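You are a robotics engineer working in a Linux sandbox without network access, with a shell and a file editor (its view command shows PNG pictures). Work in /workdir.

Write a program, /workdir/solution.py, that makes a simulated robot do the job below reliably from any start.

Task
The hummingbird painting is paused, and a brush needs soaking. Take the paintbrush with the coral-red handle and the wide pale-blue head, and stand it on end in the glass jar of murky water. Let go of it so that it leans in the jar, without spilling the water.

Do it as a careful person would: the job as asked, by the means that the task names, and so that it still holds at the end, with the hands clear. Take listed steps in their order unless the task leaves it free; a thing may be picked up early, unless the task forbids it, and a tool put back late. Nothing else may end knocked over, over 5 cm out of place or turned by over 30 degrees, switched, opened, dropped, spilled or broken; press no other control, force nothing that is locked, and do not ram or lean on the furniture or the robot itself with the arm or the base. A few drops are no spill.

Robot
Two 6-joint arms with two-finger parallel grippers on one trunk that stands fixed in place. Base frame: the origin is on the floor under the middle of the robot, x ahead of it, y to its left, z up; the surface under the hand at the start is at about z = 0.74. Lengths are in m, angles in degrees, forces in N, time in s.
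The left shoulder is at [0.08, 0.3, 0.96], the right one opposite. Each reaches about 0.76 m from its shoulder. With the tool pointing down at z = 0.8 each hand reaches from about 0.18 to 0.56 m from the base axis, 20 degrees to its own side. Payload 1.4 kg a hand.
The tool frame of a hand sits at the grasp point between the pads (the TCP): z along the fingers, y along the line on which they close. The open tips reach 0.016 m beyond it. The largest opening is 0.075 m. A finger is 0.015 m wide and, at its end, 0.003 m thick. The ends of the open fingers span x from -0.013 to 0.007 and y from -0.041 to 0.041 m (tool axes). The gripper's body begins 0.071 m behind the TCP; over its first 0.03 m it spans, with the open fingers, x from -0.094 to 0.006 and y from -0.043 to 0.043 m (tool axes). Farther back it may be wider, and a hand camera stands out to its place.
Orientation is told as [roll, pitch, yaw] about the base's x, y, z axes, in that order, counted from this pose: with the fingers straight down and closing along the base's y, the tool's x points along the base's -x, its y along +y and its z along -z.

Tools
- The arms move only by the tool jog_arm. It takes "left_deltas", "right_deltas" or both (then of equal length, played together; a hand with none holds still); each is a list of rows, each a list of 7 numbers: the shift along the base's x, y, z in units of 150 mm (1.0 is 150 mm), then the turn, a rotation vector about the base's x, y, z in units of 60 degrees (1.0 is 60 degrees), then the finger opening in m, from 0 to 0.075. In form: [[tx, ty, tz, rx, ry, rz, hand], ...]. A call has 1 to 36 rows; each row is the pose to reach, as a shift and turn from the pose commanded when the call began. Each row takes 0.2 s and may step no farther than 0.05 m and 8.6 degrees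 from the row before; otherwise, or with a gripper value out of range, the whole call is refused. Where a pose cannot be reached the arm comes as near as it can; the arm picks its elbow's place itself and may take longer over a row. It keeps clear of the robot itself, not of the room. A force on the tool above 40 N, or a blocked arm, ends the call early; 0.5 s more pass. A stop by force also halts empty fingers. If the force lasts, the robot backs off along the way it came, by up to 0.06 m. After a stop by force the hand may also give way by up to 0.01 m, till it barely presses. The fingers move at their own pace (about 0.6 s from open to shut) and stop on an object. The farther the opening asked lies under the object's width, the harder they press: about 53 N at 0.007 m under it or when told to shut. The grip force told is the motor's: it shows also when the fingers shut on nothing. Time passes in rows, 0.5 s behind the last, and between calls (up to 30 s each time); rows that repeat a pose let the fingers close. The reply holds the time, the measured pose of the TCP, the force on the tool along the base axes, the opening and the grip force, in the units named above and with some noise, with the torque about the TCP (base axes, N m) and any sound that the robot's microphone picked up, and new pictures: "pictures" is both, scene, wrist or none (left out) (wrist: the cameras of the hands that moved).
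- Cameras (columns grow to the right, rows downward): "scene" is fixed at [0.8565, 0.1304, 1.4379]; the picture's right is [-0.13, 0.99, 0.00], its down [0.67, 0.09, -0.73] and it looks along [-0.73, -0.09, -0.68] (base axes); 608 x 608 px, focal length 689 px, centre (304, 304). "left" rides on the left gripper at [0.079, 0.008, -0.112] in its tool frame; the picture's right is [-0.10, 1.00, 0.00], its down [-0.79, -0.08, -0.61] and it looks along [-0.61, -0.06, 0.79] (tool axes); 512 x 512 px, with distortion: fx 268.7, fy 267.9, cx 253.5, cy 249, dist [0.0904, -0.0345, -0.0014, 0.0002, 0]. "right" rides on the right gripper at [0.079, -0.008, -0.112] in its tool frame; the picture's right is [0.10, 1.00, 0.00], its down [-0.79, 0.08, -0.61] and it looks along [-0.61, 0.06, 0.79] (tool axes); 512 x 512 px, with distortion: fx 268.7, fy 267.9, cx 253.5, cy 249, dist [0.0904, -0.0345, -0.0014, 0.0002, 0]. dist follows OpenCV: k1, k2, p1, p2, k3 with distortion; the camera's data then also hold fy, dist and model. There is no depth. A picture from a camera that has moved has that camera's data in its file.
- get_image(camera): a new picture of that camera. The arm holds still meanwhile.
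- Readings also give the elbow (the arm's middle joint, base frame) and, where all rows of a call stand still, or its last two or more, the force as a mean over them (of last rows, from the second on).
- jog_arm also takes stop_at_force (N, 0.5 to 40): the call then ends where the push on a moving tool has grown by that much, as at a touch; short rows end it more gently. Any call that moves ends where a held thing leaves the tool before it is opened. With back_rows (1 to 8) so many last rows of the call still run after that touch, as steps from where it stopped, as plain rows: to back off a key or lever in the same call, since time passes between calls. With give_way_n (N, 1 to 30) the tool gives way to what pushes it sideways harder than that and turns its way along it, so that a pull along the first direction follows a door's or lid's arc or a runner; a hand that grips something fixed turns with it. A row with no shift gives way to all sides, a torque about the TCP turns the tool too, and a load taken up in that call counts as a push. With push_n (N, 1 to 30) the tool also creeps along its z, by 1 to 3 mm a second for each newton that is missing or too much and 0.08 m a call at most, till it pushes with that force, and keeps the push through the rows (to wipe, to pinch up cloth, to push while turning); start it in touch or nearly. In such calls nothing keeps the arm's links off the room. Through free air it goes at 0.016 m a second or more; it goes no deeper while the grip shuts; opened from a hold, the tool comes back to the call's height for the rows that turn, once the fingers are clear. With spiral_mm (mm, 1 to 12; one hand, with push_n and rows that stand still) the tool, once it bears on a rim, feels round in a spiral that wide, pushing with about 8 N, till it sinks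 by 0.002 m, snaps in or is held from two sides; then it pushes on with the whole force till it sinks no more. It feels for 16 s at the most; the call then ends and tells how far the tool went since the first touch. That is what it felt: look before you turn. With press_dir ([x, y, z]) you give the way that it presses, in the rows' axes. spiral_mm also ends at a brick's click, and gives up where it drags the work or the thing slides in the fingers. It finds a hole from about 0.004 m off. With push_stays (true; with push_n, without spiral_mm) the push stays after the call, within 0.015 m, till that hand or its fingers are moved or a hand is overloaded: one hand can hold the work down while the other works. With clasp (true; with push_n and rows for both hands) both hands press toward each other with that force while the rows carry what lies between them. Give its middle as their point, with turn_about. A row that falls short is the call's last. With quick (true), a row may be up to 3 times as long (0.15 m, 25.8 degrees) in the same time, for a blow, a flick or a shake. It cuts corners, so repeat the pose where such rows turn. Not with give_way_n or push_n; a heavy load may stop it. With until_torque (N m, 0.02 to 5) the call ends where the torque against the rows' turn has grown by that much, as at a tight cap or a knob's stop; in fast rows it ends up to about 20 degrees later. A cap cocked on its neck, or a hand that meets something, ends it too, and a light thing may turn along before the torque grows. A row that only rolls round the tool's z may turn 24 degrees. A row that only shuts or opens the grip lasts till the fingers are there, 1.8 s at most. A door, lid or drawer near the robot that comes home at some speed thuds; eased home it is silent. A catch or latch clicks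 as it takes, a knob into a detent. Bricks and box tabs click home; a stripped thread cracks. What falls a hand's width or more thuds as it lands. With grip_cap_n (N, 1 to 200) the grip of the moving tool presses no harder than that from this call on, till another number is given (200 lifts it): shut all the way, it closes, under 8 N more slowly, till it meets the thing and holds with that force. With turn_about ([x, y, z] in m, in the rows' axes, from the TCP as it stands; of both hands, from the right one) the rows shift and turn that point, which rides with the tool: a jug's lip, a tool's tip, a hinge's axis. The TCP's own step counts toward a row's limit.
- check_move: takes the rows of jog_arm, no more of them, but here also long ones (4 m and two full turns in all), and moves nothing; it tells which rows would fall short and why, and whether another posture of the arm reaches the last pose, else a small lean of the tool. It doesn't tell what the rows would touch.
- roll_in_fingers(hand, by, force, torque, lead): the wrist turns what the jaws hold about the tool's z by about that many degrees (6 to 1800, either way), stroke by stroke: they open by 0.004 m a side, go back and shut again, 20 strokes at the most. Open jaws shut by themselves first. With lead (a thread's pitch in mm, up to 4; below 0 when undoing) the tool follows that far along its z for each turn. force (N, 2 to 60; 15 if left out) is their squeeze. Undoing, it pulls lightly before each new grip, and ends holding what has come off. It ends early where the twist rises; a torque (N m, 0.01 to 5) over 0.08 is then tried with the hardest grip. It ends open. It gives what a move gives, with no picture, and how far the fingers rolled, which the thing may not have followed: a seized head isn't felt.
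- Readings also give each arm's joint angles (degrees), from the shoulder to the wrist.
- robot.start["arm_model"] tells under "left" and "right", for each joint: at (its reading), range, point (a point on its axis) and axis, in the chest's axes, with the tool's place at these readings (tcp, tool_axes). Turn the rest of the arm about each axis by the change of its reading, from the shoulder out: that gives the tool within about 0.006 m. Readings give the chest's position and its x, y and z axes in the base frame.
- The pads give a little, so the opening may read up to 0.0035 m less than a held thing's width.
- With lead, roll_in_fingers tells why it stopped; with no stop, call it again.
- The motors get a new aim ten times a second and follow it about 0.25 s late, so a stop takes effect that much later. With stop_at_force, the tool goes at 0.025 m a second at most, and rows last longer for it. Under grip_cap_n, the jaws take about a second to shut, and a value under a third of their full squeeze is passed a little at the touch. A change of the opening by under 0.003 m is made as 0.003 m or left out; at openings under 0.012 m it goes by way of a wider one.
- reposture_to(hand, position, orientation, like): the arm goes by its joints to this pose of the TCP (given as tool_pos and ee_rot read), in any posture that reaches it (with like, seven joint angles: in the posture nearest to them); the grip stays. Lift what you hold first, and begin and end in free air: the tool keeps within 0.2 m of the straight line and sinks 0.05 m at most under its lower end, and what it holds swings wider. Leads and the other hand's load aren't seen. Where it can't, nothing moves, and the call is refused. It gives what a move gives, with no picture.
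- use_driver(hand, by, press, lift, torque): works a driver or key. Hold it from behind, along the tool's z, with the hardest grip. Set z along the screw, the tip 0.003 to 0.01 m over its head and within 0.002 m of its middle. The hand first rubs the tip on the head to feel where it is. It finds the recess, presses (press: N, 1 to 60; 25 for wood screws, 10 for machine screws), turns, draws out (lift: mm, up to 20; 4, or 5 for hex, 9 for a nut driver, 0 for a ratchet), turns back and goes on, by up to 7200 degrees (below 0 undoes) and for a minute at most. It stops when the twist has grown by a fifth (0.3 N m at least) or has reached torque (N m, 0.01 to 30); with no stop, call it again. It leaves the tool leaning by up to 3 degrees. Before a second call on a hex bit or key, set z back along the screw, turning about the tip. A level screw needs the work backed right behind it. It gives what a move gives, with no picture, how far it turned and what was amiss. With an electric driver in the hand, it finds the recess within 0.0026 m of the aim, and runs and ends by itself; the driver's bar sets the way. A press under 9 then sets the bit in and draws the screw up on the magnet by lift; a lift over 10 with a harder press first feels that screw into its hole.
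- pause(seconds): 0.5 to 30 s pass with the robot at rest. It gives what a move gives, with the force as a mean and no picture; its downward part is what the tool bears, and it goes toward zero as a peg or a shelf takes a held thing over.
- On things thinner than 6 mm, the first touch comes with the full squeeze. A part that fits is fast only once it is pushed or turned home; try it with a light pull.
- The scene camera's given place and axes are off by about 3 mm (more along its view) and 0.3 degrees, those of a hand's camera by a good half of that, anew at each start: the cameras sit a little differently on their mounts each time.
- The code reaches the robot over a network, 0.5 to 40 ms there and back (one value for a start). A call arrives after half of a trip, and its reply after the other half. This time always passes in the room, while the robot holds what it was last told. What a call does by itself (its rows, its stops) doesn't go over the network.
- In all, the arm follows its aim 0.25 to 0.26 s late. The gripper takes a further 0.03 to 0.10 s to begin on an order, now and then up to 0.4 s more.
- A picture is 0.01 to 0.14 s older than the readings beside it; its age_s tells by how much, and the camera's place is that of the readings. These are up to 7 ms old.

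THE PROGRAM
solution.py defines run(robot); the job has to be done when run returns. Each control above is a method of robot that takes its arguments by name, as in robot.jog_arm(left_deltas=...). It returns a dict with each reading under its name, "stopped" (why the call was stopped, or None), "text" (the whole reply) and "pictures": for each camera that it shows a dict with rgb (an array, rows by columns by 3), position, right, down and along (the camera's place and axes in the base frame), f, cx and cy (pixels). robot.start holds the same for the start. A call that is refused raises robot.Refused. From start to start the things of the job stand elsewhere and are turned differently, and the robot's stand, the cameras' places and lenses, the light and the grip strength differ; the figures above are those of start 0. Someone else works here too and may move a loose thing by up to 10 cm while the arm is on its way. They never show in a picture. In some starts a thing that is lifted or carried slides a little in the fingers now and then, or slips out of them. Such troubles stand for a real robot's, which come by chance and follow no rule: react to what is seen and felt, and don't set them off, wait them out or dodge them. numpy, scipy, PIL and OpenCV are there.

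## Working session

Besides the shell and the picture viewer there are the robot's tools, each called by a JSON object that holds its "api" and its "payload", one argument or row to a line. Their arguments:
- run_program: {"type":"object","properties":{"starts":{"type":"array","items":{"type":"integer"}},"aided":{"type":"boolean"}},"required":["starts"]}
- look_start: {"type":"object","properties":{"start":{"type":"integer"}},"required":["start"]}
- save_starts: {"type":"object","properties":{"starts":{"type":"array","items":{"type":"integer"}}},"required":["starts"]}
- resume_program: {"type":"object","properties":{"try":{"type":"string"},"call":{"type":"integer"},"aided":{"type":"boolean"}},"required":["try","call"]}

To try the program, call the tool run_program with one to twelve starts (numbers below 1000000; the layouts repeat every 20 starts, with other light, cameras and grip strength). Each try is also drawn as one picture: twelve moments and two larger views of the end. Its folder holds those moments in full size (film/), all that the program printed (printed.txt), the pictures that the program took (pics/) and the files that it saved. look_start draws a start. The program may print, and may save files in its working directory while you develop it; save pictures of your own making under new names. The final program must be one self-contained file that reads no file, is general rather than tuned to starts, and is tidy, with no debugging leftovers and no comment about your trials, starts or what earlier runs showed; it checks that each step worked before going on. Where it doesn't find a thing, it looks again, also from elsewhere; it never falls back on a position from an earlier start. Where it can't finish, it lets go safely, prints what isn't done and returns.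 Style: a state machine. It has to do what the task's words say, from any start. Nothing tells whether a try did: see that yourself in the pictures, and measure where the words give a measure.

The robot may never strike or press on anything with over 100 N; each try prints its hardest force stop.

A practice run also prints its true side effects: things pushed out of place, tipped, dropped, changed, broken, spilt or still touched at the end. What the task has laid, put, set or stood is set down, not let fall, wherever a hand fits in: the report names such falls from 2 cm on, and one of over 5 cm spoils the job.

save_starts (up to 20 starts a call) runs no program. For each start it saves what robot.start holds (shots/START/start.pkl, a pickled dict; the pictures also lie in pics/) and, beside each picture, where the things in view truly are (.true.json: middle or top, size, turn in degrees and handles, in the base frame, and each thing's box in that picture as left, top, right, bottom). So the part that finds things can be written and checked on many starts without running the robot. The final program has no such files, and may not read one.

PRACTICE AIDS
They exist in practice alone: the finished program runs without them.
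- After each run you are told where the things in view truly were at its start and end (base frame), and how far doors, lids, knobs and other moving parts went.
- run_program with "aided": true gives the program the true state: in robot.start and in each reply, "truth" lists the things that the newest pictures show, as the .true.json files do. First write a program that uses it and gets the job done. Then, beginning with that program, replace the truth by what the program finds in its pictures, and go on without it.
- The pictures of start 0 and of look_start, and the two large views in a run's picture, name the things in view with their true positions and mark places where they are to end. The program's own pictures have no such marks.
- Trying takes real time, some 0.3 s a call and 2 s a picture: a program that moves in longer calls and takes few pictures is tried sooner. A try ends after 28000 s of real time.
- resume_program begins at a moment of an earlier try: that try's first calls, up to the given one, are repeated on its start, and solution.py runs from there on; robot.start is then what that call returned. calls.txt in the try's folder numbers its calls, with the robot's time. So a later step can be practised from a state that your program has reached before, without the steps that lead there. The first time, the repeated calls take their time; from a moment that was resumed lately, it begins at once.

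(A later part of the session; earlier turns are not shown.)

{"api": "run_program", "payload": {
  "starts": [7,10,13,14,15,16,17,18,19],
  "aided": true
}}

```text
start 7: the program ran to its end; ended at 206 s after 158 calls; force stops 0; side effects: none; picture: runs/009_start7/film.png
truly, at the start (base frame, m): wide paintbrush middle [0.421, -0.143, 0.744], turned -113.0 degrees; water jar middle [0.536, 0.021, 0.787], turned 132.0 degrees; bottle cap middle [0.565, -0.213, 0.857], turned -95.0 degrees; bottle cap middle [0.558, -0.28, 0.857], turned -100.0 degrees; bottle of green paint middle [0.565, -0.213, 0.801], turned -95.0 degrees; bottle cap middle [0.555, -0.345, 0.857], turned -80.0 degrees; bottle of orange paint middle [0.558, -0.28, 0.801], turned -100.0 degrees; bottle of yellow paint middle [0.555, -0.345, 0.801], turned -80.0 degrees; bottle cap middle [0.612, -0.335, 0.857], turned -70.0 degrees; bottle of blue paint middle [0.612, -0.335, 0.801], turned -70.0 degrees; pot lid middle [0.575, 0.28, 0.787], turned -90.0 degrees
truly, at the end (base frame, m): wide paintbrush middle [0.552, 0.014, 0.82], turned 155.0 degrees; water jar middle [0.536, 0.021, 0.787], turned 132.0 degrees; bottle cap middle [0.558, -0.28, 0.857], turned -100.0 degrees; bottle cap middle [0.555, -0.345, 0.857], turned -80.0 degrees; bottle cap middle [0.565, -0.213, 0.857], turned -95.0 degrees; bottle of orange paint middle [0.558, -0.28, 0.801], turned -100.0 degrees; bottle of yellow paint middle [0.555, -0.345, 0.801], turned -80.0 degrees; bottle cap middle [0.612, -0.335, 0.857], turned -70.0 degrees; bottle of green paint middle [0.565, -0.213, 0.801], turned -95.0 degrees; pot lid middle [0.575, 0.28, 0.787], turned -90.0 degrees; pot lid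 middle [0.572, 0.375, 0.787], turned -90.0 degrees; pot of red paint middle [0.575, 0.28, 0.765], turned -90.0 degrees; bottle of blue paint middle [0.612, -0.335, 0.801], turned -70.0 degrees; pot of white paint middle [0.572, 0.375, 0.765], turned -90.0 degrees; pot lid middle [0.665, 0.27, 0.787], turned -90.0 degrees; pot of purple paint middle [0.665, 0.27, 0.765], turned -90.0 degrees
truly, parts that move: turntable plate turns from 0 (shut) to 360 (open) degrees: -0 at the start, -0 to -0 on the way, -0 at the end
Done: the brush leans head down in the jar.
survey approach straddle pick_up carry !a move was stopped: stopped in row 5 (right hand): the held thing left recover back_off survey approach straddle pick_up lay_down back_off survey approach straddle pick_up carry take_watch insert release survey finish t 205.8

start 10: the program ran to its end; ended at 128 s after 85 calls; force stops 0; side effects: none; picture: runs/009_start10/film.png
truly, at the start (base frame, m): wide paintbrush middle [0.383, -0.011, 0.744], turned -140.0 degrees; water jar middle [0.593, 0.128, 0.787], turned 68.0 degrees; pot lid middle [0.525, 0.23, 0.787], turned -90.0 degrees; bottle cap middle [0.515, -0.263, 0.857], turned -95.0 degrees; pot of red paint middle [0.525, 0.23, 0.765], turned -90.0 degrees; pot lid middle [0.522, 0.325, 0.787], turned -90.0 degrees; bottle cap middle [0.508, -0.33, 0.857], turned -100.0 degrees; pot of white paint middle [0.522, 0.325, 0.765], turned -90.0 degrees; bottle of green paint middle [0.515, -0.263, 0.801], turned -95.0 degrees; pot lid middle [0.615, 0.22, 0.787], turned -90.0 degrees; bottle of orange paint middle [0.508, -0.33, 0.801], turned -100.0 degrees; pot of purple paint middle [0.615, 0.22, 0.765], turned -90.0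 degrees; bottle cap middle [0.505, -0.395, 0.857], turned -80.0 degrees
truly, at the end (base frame, m): wide paintbrush middle [0.61, 0.125, 0.82], turned 169.0 degrees; water jar middle [0.593, 0.128, 0.787], turned 68.0 degrees; bottle cap middle [0.515, -0.263, 0.857], turned -95.0 degrees; bottle cap middle [0.508, -0.33, 0.857], turned -100.0 degrees; bottle cap middle [0.505, -0.395, 0.857], turned -80.0 degrees; bottle of green paint middle [0.515, -0.263, 0.801], turned -95.0 degrees; bottle of orange paint middle [0.508, -0.33, 0.801], turned -100.0 degrees; bottle cap middle [0.562, -0.385, 0.857], turned -70.0 degrees; pot lid middle [0.525, 0.23, 0.787], turned -90.0 degrees; pot lid middle [0.522, 0.325, 0.787], turned -90.0 degrees; bottle of yellow paint middle [0.505, -0.395, 0.801], turned -80.0 degrees; pot of red paint middle [0.525, 0.23, 0.765], turned -90.0 degrees; pot of white paint middle [0.522, 0.325, 0.765], turned -90.0 degrees; bottle of blue paint middle [0.562, -0.385, 0.801], turned -70.0 degrees; pot lid middle [0.615, 0.22, 0.787], turned -90.0 degrees; pot of purple paint middle [0.615, 0.22, 0.765], turned -90.0 degrees
truly, parts that move: turntable plate turns from 0 (shut) to 360 (open) degrees: -0 at the start, -0 to -0 on the way, -0 at the end
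Done: the brush leans head down in the jar.
survey approach straddle pick_up carry take_watch insert release survey finish t 127.5

start 13: the program ran to its end; ended at 153 s after 113 calls; force stops 0; side effects: none; picture: runs/009_start13/film.png
truly, at the start (base frame, m): wide paintbrush middle [0.41, -0.149, 0.744], turned 106.0 degrees; water jar middle [0.518, -0.016, 0.787], turned 157.0 degrees; bottle cap middle [0.565, -0.263, 0.857], turned -95.0 degrees; bottle cap middle [0.558, -0.33, 0.857], turned -100.0 degrees; bottle cap middle [0.555, -0.395, 0.857], turned -80.0 degrees; bottle of green paint middle [0.565, -0.263, 0.801], turned -95.0 degrees; bottle of orange paint middle [0.558, -0.33, 0.801], turned -100.0 degrees; bottle of yellow paint middle [0.555, -0.395, 0.801], turned -80.0 degrees; bottle cap middle [0.612, -0.385, 0.857], turned -70.0 degrees; bottle of blue paint middle [0.612, -0.385, 0.801], turned -70.0 degrees; pot lid middle [0.575, 0.23, 0.787], turned -90.0 degrees; pot of red paint middle [0.575, 0.23, 0.765], turned -90.0 degrees
truly, at the end (base frame, m): wide paintbrush middle [0.534, -0.012, 0.821], turned -153.0 degrees; water jar middle [0.517, -0.017, 0.787], turned 156.0 degrees; bottle cap middle [0.565, -0.263, 0.857], turned -95.0 degrees; bottle cap middle [0.558, -0.33, 0.857], turned -100.0 degrees; bottle cap middle [0.555, -0.395, 0.857], turned -80.0 degrees; bottle of green paint middle [0.565, -0.263, 0.801], turned -95.0 degrees; bottle of orange paint middle [0.558, -0.33, 0.801], turned -100.0 degrees; pot lid middle [0.572, 0.325, 0.787], turned -90.0 degrees; pot lid middle [0.575, 0.23, 0.787], turned -90.0 degrees; bottle of yellow paint middle [0.555, -0.395, 0.801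], turned -80.0 degrees; bottle cap middle [0.612, -0.385, 0.857], turned -70.0 degrees; pot of white paint middle [0.572, 0.325, 0.765], turned -90.0 degrees; pot of red paint middle [0.575, 0.23, 0.765], turned -90.0 degrees; bottle of blue paint middle [0.612, -0.385, 0.801], turned -70.0 degrees; pot lid middle [0.665, 0.22, 0.787], turned -90.0 degrees; pot of purple paint middle [0.665, 0.22, 0.765], turned -90.0 degrees
truly, parts that move: turntable plate turns from 0 (shut) to 360 (open) degrees: -0 at the start, -0 to -0 on the way, -0 at the end
Done: the brush leans head down in the jar.
survey approach straddle !the brush did not stay where it was seen recover back_off survey approach straddle pick_up carry take_watch insert release survey finish t 153.2

start 14: the program ran to its end; ended at 167 s after 109 calls; force stops 0; side effects: none; picture: runs/009_start14/film.png
truly, at the start (base frame, m): wide paintbrush middle [0.414, -0.131, 0.744], turned -158.0 degrees; water jar middle [0.491, 0.134, 0.787], turned -65.0 degrees; bottle cap middle [0.515, -0.213, 0.857], turned -95.0 degrees; bottle cap middle [0.508, -0.28, 0.857], turned -100.0 degrees; bottle of green paint middle [0.515, -0.213, 0.801], turned -95.0 degrees; bottle cap middle [0.505, -0.345, 0.857], turned -80.0 degrees; bottle of orange paint middle [0.508, -0.28, 0.801], turned -100.0 degrees; bottle cap middle [0.562, -0.335, 0.857], turned -70.0 degrees; bottle of yellow paint middle [0.505, -0.345, 0.801], turned -80.0 degrees; bottle of blue paint middle [0.562, -0.335, 0.801], turned -70.0 degrees; pot lid middle [0.525, 0.28, 0.787], turned -90.0 degrees; pot of red paint middle [0.525, 0.28, 0.765], turned -90.0 degrees
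truly, at the end (base frame, m): wide paintbrush middle [0.51, 0.143, 0.821], turned -133.0 degrees; water jar middle [0.495, 0.134, 0.787], turned -67.0 degrees; bottle cap middle [0.508, -0.28, 0.857], turned -100.0 degrees; bottle cap middle [0.505, -0.345, 0.857], turned -80.0 degrees; bottle cap middle [0.515, -0.213, 0.857], turned -95.0 degrees; bottle of orange paint middle [0.508, -0.28, 0.801], turned -100.0 degrees; bottle cap middle [0.562, -0.335, 0.857], turned -70.0 degrees; bottle of yellow paint middle [0.505, -0.345, 0.801], turned -80.0 degrees; bottle of green paint middle [0.515, -0.213, 0.801], turned -95.0 degrees; pot lid middle [0.525, 0.28, 0.787], turned -90.0 degrees; pot lid middle [0.522, 0.375, 0.787], turned -90.0 degrees; bottle of blue paint middle [0.562, -0.335, 0.801], turned -70.0 degrees; pot of red paint middle [0.525, 0.28, 0.765], turned -90.0 degrees; pot of white paint middle [0.522, 0.375, 0.765], turned -90.0 degrees; pot lid middle [0.615, 0.27, 0.787], turned -90.0 degrees; pot of purple paint middle [0.615, 0.27, 0.765], turned -90.0 degrees
truly, parts that move: turntable plate turns from 0 (shut) to 360 (open) degrees: -0 at the start, -0 to -0 on the way, -0 at the end
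Not done: the brush is not seen standing in the jar; the brush was not found.
survey approach straddle pick_up carry take_watch insert take_watch insert release survey give_up t 166.7

start 15: the program ran to its end; ended at 167 s after 104 calls; force stops 0; side effects: none; picture: runs/009_start15/film.png
truly, at the start (base frame, m): wide paintbrush middle [0.321, -0.14, 0.744], turned 85.0 degrees; water jar middle [0.488, -0.052, 0.787], turned -80.0 degrees; bottle cap middle [0.515, -0.263, 0.857], turned -95.0 degrees; pot lid middle [0.522, 0.325, 0.787], turned -90.0 degrees; bottle cap middle [0.508, -0.33, 0.857], turned -100.0 degrees; pot lid middle [0.525, 0.23, 0.787], turned -90.0 degrees; bottle of green paint middle [0.515, -0.263, 0.801], turned -95.0 degrees; pot of white paint middle [0.522, 0.325, 0.765], turned -90.0 degrees; pot of red paint middle [0.525, 0.23, 0.765], turned -90.0 degrees; bottle cap middle [0.505, -0.395, 0.857], turned -80.0 degrees; bottle of orange paint middle [0.508, -0.33, 0.801], turned -100.0 degrees; bottle of yellow paint middle [0.505, -0.395, 0.801], turned -80.0 degrees; pot lid middle [0.615, 0.22, 0.787], turned -90.0 degrees; pot of purple paint middle [0.615, 0.22, 0.765], turned -90.0 degrees; bottle of blue paint middle [0.562, -0.385, 0.801], turned -70.0 degrees; sponge middle [0.64, 0.38, 0.756]
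truly, at the end (base frame, m): wide paintbrush middle [0.504, -0.045, 0.821], turned -150.0 degrees; water jar middle [0.488, -0.052, 0.787], turned -80.0 degrees; bottle cap middle [0.515, -0.263, 0.857], turned -95.0 degrees; bottle cap middle [0.508, -0.33, 0.857], turned -100.0 degrees; bottle cap middle [0.505, -0.395, 0.857], turned -80.0 degrees; bottle of green paint middle [0.515, -0.263, 0.801], turned -95.0 degrees; bottle of orange paint middle [0.508, -0.33, 0.801], turned -100.0 degrees; pot lid middle [0.525, 0.23, 0.787], turned -90.0 degrees; pot lid middle [0.522, 0.325, 0.787], turned -90.0 degrees; bottle cap middle [0.562, -0.385, 0.857], turned -70.0 degrees; bottle of yellow paint middle [0.505, -0.395, 0.801], turned -80.0 degrees; pot of red paint middle [0.525, 0.23, 0.765], turned -90.0 degrees; pot of white paint middle [0.522, 0.325, 0.765], turned -90.0 degrees; bottle of blue paint middle [0.562, -0.385, 0.801], turned -70.0 degrees; pot lid middle [0.615, 0.22, 0.787], turned -90.0 degrees; pot of purple paint middle [0.615, 0.22, 0.765], turned -90.0 degrees
truly, parts that move: turntable plate turns from 0 (shut) to 360 (open) degrees: -0 at the start, -0 to -0 on the way, -0 at the end
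Done: the brush leans head down in the jar.
survey approach straddle pick_up carry take_watch insert release survey finish t 167.3

start 16: the program ran to its end; ended at 243 s after 173 calls; force stops 0; side effects: none; picture: runs/009_start16/film.png
truly, at the start (base frame, m): wide paintbrush middle [0.448, -0.129, 0.744], turned -82.0 degrees; water jar middle [0.562, 0.202, 0.787], turned -68.0 degrees; bottle cap middle [0.555, -0.295, 0.857], turned -80.0 degrees; bottle cap middle [0.558, -0.23, 0.857], turned -100.0 degrees; bottle of yellow paint middle [0.555, -0.295, 0.801], turned -80.0 degrees; bottle cap middle [0.612, -0.285, 0.857], turned -70.0 degrees; turntable plate middle [0.62, -0.48, 0.787], turned to -0.0 degrees (shut 0.0, open 360.0); bottle of orange paint middle [0.558, -0.23, 0.801], turned -100.0 degrees; bottle cap middle [0.565, -0.163, 0.857], turned -95.0 degrees; bottle of blue paint middle [0.612, -0.285, 0.801], turned -70.0 degrees; painting turntable middle [0.62, -0.48, 0.76], turned 0.0 degrees
truly, at the end (base frame, m): wide paintbrush middle [0.579, 0.198, 0.82], turned 168.0 degrees; water jar middle [0.562, 0.202, 0.787], turned -67.0 degrees; bottle cap middle [0.555, -0.295, 0.857], turned -80.0 degrees; bottle cap middle [0.558, -0.23, 0.857], turned -100.0 degrees; bottle cap middle [0.565, -0.163, 0.857], turned -95.0 degrees; bottle of yellow paint middle [0.555, -0.295, 0.801], turned -80.0 degrees; bottle cap middle [0.612, -0.285, 0.857], turned -70.0 degrees; bottle of orange paint middle [0.558, -0.23, 0.801], turned -100.0 degrees; pot lid middle [0.575, 0.33, 0.787], turned -90.0 degrees; bottle of green paint middle [0.565, -0.163, 0.801], turned -95.0 degrees; bottle of blue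 paint middle [0.612, -0.285, 0.801], turned -70.0 degrees; pot of red paint middle [0.575, 0.33, 0.765], turned -90.0 degrees; pot lid middle [0.572, 0.425, 0.787], turned -90.0 degrees; pot of white paint middle [0.572, 0.425, 0.765], turned -90.0 degrees; pot lid middle [0.665, 0.32, 0.787], turned -90.0 degrees; pot of purple paint middle [0.665, 0.32, 0.765], turned -90.0 degrees
truly, parts that move: turntable plate turns from 0 (shut) to 360 (open) degrees: -0 at the start, -0 to -0 on the way, -0 at the end
Done: the brush leans head down in the jar.
survey approach !the brush did not stay where it was seen recover back_off survey approach straddle !the brush did not stay where it was seen recover back_off survey approach straddle pick_up lay_down back_off survey approach straddle pick_up carry take_watch insert release survey finish t 242.6

start 17: the program ran to its end; ended at 216 s after 168 calls; force stops 0; side effects: none; picture: runs/009_start17/film.png
truly, at the start (base frame, m): wide paintbrush middle [0.345, 0.008, 0.744], turned -63.0 degrees; water jar middle [0.493, 0.169, 0.787], turned -134.0 degrees; bottle cap middle [0.515, -0.163, 0.857], turned -95.0 degrees; bottle cap middle [0.508, -0.23, 0.857], turned -100.0 degrees; bottle of green paint middle [0.515, -0.163, 0.801], turned -95.0 degrees; pot lid middle [0.525, 0.33, 0.787], turned -90.0 degrees; bottle of orange paint middle [0.508, -0.23, 0.801], turned -100.0 degrees; pot of red paint middle [0.525, 0.33, 0.765], turned -90.0 degrees; bottle of yellow paint middle [0.505, -0.295, 0.801], turned -80.0 degrees; pot lid middle [0.522, 0.425, 0.787], turned -90.0 degrees; pot lid middle [0.615, 0.32, 0.787], turned -90.0 degrees; bottle of blue paint middle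 [0.562, -0.285, 0.801], turned -70.0 degrees; bare clay hummingbird middle [0.623, 0.08, 0.764], turned -160.0 degrees; pot of white paint middle [0.522, 0.425, 0.765], turned -90.0 degrees; pot of purple paint middle [0.615, 0.32, 0.765], turned -90.0 degrees
truly, at the end (base frame, m): wide paintbrush middle [0.512, 0.17, 0.821], turned 166.0 degrees; water jar middle [0.494, 0.169, 0.787], turned -133.0 degrees; bottle cap middle [0.505, -0.295, 0.857], turned -80.0 degrees; bottle cap middle [0.508, -0.23, 0.857], turned -100.0 degrees; bottle cap middle [0.515, -0.163, 0.857], turned -95.0 degrees; bottle cap middle [0.562, -0.285, 0.857], turned -70.0 degrees; bottle of yellow paint middle [0.505, -0.295, 0.801], turned -80.0 degrees; bottle of orange paint middle [0.508, -0.23, 0.801], turned -100.0 degrees; pot lid middle [0.525, 0.33, 0.787], turned -90.0 degrees; bottle of green paint middle [0.515, -0.163, 0.801], turned -95.0 degrees; bottle of blue paint middle [0.562, -0.285, 0.801], turned -70.0 degrees; pot of red paint middle [0.525, 0.33, 0.765], turned -90.0 degrees; pot lid middle [0.522, 0.425, 0.787], turned -90.0 degrees; pot of white paint middle [0.522, 0.425, 0.765], turned -90.0 degrees; pot lid middle [0.615, 0.32, 0.787], turned -90.0 degrees; pot of purple paint middle [0.615, 0.32, 0.765], turned -90.0 degrees
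truly, parts that move: turntable plate turns from 0 (shut) to 360 (open) degrees: -0 at the start, -0 to -0 on the way, -0 at the end
Done: the brush leans head down in the jar.
survey approach !a move was refused: 0.0751 is not a number from 0 to 0.075 recover back_off survey approach !a move was refused: 0.0751 is not a number from 0 to 0.075 recover back_off survey approach !a move was refused: 0.0751 is not a number from 0 to 0.075 recover back_off survey approach !a move was refused: 0.0751 is not a number from 0 to 0.075 recover back_off survey approach !a move was refused: 0.0751 is not a number from 0 to 0.075 recover back_off survey approach !a move was refused: 0.0751 is not a number from 0 to 0.075 recover back_off survey approach straddle pick_up lay_down back_off survey approach straddle pick_up carry take_watch insert release survey finish t 215.8

start 18: the program ran to its end; ended at 135 s after 88 calls; force stops 0; side effects: none; picture: runs/009_start18/film.png
truly, at the start (base frame, m): wide paintbrush middle [0.338, -0.115, 0.744], turned -156.0 degrees; water jar middle [0.493, 0.062, 0.787], turned 53.0 degrees; bottle cap middle [0.515, -0.263, 0.857], turned -95.0 degrees; bottle cap middle [0.508, -0.33, 0.857], turned -100.0 degrees; bottle of green paint middle [0.515, -0.263, 0.801], turned -95.0 degrees; bottle cap middle [0.505, -0.395, 0.857], turned -80.0 degrees; bottle of orange paint middle [0.508, -0.33, 0.801], turned -100.0 degrees; bottle cap middle [0.562, -0.385, 0.857], turned -70.0 degrees; pot lid middle [0.525, 0.23, 0.787], turned -90.0 degrees; bottle of yellow paint middle [0.505, -0.395, 0.801], turned -80.0 degrees; pot of red paint middle [0.525, 0.23, 0.765], turned -90.0 degrees; bottle of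 blue paint middle [0.562, -0.385, 0.801], turned -70.0 degrees; pot lid middle [0.522, 0.325, 0.787], turned -90.0 degrees; bare clay hummingbird middle [0.623, -0.02, 0.764], turned -160.0 degrees
truly, at the end (base frame, m): wide paintbrush middle [0.506, 0.073, 0.821], turned -138.0 degrees; water jar middle [0.493, 0.062, 0.787], turned 53.0 degrees; bottle cap middle [0.515, -0.263, 0.857], turned -95.0 degrees; bottle cap middle [0.508, -0.33, 0.857], turned -100.0 degrees; bottle cap middle [0.505, -0.395, 0.857], turned -80.0 degrees; bottle of green paint middle [0.515, -0.263, 0.801], turned -95.0 degrees; bottle of orange paint middle [0.508, -0.33, 0.801], turned -100.0 degrees; bottle cap middle [0.562, -0.385, 0.857], turned -70.0 degrees; pot lid middle [0.525, 0.23, 0.787], turned -90.0 degrees; pot lid middle [0.522, 0.325, 0.787], turned -90.0 degrees; bottle of yellow paint middle [0.505, -0.395, 0.801], turned -80.0 degrees; pot of red paint middle [0.525, 0.23, 0.765], turned -90.0 degrees; pot of white paint middle [0.522, 0.325, 0.765], turned -90.0 degrees; bottle of blue paint middle [0.562, -0.385, 0.801], turned -70.0 degrees; pot lid middle [0.615, 0.22, 0.787], turned -90.0 degrees; pot of purple paint middle [0.615, 0.22, 0.765], turned -90.0 degrees
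truly, parts that move: turntable plate turns from 0 (shut) to 360 (open) degrees: -0 at the start, -0 to -0 on the way, -0 at the end
Done: the brush leans head down in the jar.
survey approach straddle pick_up carry take_watch insert release survey finish t 134.4

start 19: the program ran to its end; ended at 179 s after 125 calls; force stops 0; side effects: none; picture: runs/009_start19/film.png
truly, at the start (base frame, m): wide paintbrush middle [0.343, -0.05, 0.744], turned 70.0 degrees; water jar middle [0.477, 0.011, 0.787], turned -43.0 degrees; bottle cap middle [0.515, -0.213, 0.857], turned -95.0 degrees; bottle cap middle [0.508, -0.28, 0.857], turned -100.0 degrees; bottle of green paint middle [0.515, -0.213, 0.801], turned -95.0 degrees; bottle cap middle [0.505, -0.345, 0.857], turned -80.0 degrees; bottle of orange paint middle [0.508, -0.28, 0.801], turned -100.0 degrees; pot lid middle [0.525, 0.28, 0.787], turned -90.0 degrees; bottle of yellow paint middle [0.505, -0.345, 0.801], turned -80.0 degrees; bottle cap middle [0.562, -0.335, 0.857], turned -70.0 degrees; pot of red paint middle [0.525, 0.28, 0.765], turned -90.0 degrees; bottle of blue paint middle [0.562, -0.335, 0.801], turned -70.0 degrees
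truly, at the end (base frame, m): wide paintbrush middle [0.491, 0.021, 0.82], turned -146.0 degrees; water jar middle [0.477, 0.011, 0.787], turned -43.0 degrees; bottle cap middle [0.508, -0.28, 0.857], turned -100.0 degrees; bottle cap middle [0.505, -0.345, 0.857], turned -80.0 degrees; bottle cap middle [0.515, -0.213, 0.857], turned -95.0 degrees; bottle of orange paint middle [0.508, -0.28, 0.801], turned -100.0 degrees; bottle cap middle [0.562, -0.335, 0.857], turned -70.0 degrees; bottle of yellow paint middle [0.505, -0.345, 0.801], turned -80.0 degrees; bottle of green paint middle [0.515, -0.213, 0.801], turned -95.0 degrees; pot lid middle [0.525, 0.28, 0.787], turned -90.0 degrees; pot lid middle [0.522, 0.375, 0.787], turned -90.0 degrees; bottle of blue paint middle [0.562, -0.335, 0.801], turned -70.0 degrees; pot of red paint middle [0.525, 0.28, 0.765], turned -90.0 degrees; pot of white paint middle [0.522, 0.375, 0.765], turned -90.0 degrees; pot lid middle [0.615, 0.27, 0.787], turned -90.0 degrees; pot of purple paint middle [0.615, 0.27, 0.765], turned -90.0 degrees
truly, parts that move: turntable plate turns from 0 (shut) to 360 (open) degrees: -0 at the start, -0 to -0 on the way, -0 at the end
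Done: the brush leans head down in the jar.
survey approach straddle pick_up lay_down back_off survey approach straddle pick_up carry take_watch insert release survey finish t 179.1
```

```bash
cd /workdir && wc -l dev/p*.py dev/dbg.py && cat dev/build.sh && cat dev/p0_head.py
```

```text
  117 dev/p0_head.py
  371 dev/p1_see.py
  169 dev/p2_arm.py
  221 dev/p3_plan.py
  292 dev/p4_job.py
   66 dev/dbg.py
 1236 total
#!/bin/sh
cd /workdir/dev
cat p0_head.py p1_see.py p2_arm.py p3_plan.py p4_job.py > ../solution.py
[ "$1" = dbg ] && cat dbg.py >> ../solution.py
python3 -m py_compile ../solution.py && rm -rf ../__pycache__ && wc -l ../solution.py
"""Stand the coral-handled paintbrush, head down, in the jar of water.

The brush is pinched by its handle, turned upright, steered into the jar under
the eyes of all three cameras and let go leaning. If no arm reaches both the
brush as it lies and the jar, the brush is first laid down where one does.
"""
from collections import Counter, namedtuple
from contextlib import suppress
from functools import cached_property
from itertools import product

import cv2
import numpy as np
from scipy import ndimage
from scipy.optimize import least_squares
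from scipy.spatial.transform import Rotation

X, Y, UP = np.eye(3)
HANDS = ("left", "right")
CAMERAS = ("scene",) + HANDS

# The table and the things of the job (m). Places on the brush count from its tip.
TABLE_Z = 0.74
WORK_CENTRE, WORK_REACH = np.array([0.44, 0.0, 0.0]), (0.26, 0.5)
HEAD_END, FERRULE_END, BALANCE_PLACE, BRUSH_LENGTH = 0.0185, 0.052, 0.085, 0.185
LYING_Z = TABLE_Z + 0.0035
JAR_RADIUS, RIM_RADIUS, RIM_WIDTH = 0.038, 0.0335, 0.004
RIM_Z, WATER_Z, JAR_FLOOR_Z = TABLE_Z + 0.094, TABLE_Z + 0.055, TABLE_Z + 0.006

# The robot (m, rad).
SHELF = np.array([[-0.2, -0.43, 0.80], [0.175, 0.43, 0.87]])
PINCH = np.array([-0.004, 0.0, 0.012])  # the held handle's middle, in the tool frame
HAND_ERROR = np.array([0.007] * 3 + [0.05] * 3)  # usual shift and turn of a hand from its reading

# How the job is done.
# Where the left hand looks over the table from (the right one mirrors it): position, azimuth, tilt.
PARKED = ((0.30, 0.42, 1.03), -42, 30)
LOOKOUTS = (((0.36, 0.13, 1.05), -10, 24), PARKED, ((0.36, 0.27, 1.0), -25, 28))
WATCH_ANGLES = (80, 55, 95)  # degrees round the jar from the holding arm to the watching camera
GRIP_PLACE = 0.116  # far enough up the handle for the fingers to stay above the rim
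OPENING, WIDE_OPEN = 0.032, 0.075
SAG = 25  # degrees by which the head may swing down in the pinch
LOOK_HEIGHT = 0.10
# The brush's way into the jar: the tip's offset from the middle, its height, and the lean in degrees.
WAY_IN = ((0.002, RIM_Z + 0.045, 12), (0.002, RIM_Z + 0.015, 12), (-0.001, RIM_Z - 0.02, 17),
          (-0.007, RIM_Z - 0.048, 22), (-0.017, JAR_FLOOR_Z + 0.004, 22))


# ------------------------------------------------------------------ geometry

def unit(vector):
    return vector / np.maximum(np.linalg.norm(vector, axis=-1, keepdims=True), 1e-12)


def level(vector):
    return vector * (1.0, 1.0, 0.0)


def heading(azimuth):
    return np.stack([np.cos(azimuth), np.sin(azimuth), np.zeros_like(azimuth)], axis=-1)


def turn(rotation_vector):
    return Rotation.from_rotvec(rotation_vector).as_matrix()


def turn_between(axes, other_axes):
    return Rotation.from_matrix(other_axes @ axes.T).as_rotvec()


def swing_onto(a, b):
    """The smallest rotation that takes unit vector a to b."""
    return turn(unit(np.cross(a, b)) * np.radians(angle_between(a, b)))


def angle_between(a, b):
    return np.degrees(np.arccos(np.clip(unit(a) @ unit(b), -1, 1)))


class Pose(namedtuple("Pose", "position axes")):
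    """A tool frame; the columns of axes are its x, y and z."""

    def to_base(self, points):
        return self.position + points @ self.axes.T

    def to_tool(self, points):
        return (points - self.position) @ self.axes

    def shifted(self, shift):
        return Pose(self.position + shift, self.axes)

    def corrected(self, error):
        return Pose(self.position + error[:3], turn(error[3:]) @ self.axes)


class Brush(namedtuple("Brush", "tip axis")):
    """The brush's tip and the unit vector from there up its handle."""

    def at(self, place):
        return self.tip + np.multiply.outer(place, self.axis)

    def place_of(self, point):
        return (point - self.tip) @ self.axis

    def seen_from(self, pose):
        return Brush(pose.to_tool(self.tip), self.axis @ pose.axes)

    def carried_by(self, pose):
        return Brush(pose.to_base(self.tip), pose.axes @ self.axis)


def shift_between(brush, other_brush):
    """How far two lying brushes are apart along the handle, at most."""
    places = np.array([FERRULE_END, GRIP_PLACE])
    return np.linalg.norm(level(brush.at(places) - other_brush.at(places)), axis=-1).max()
```

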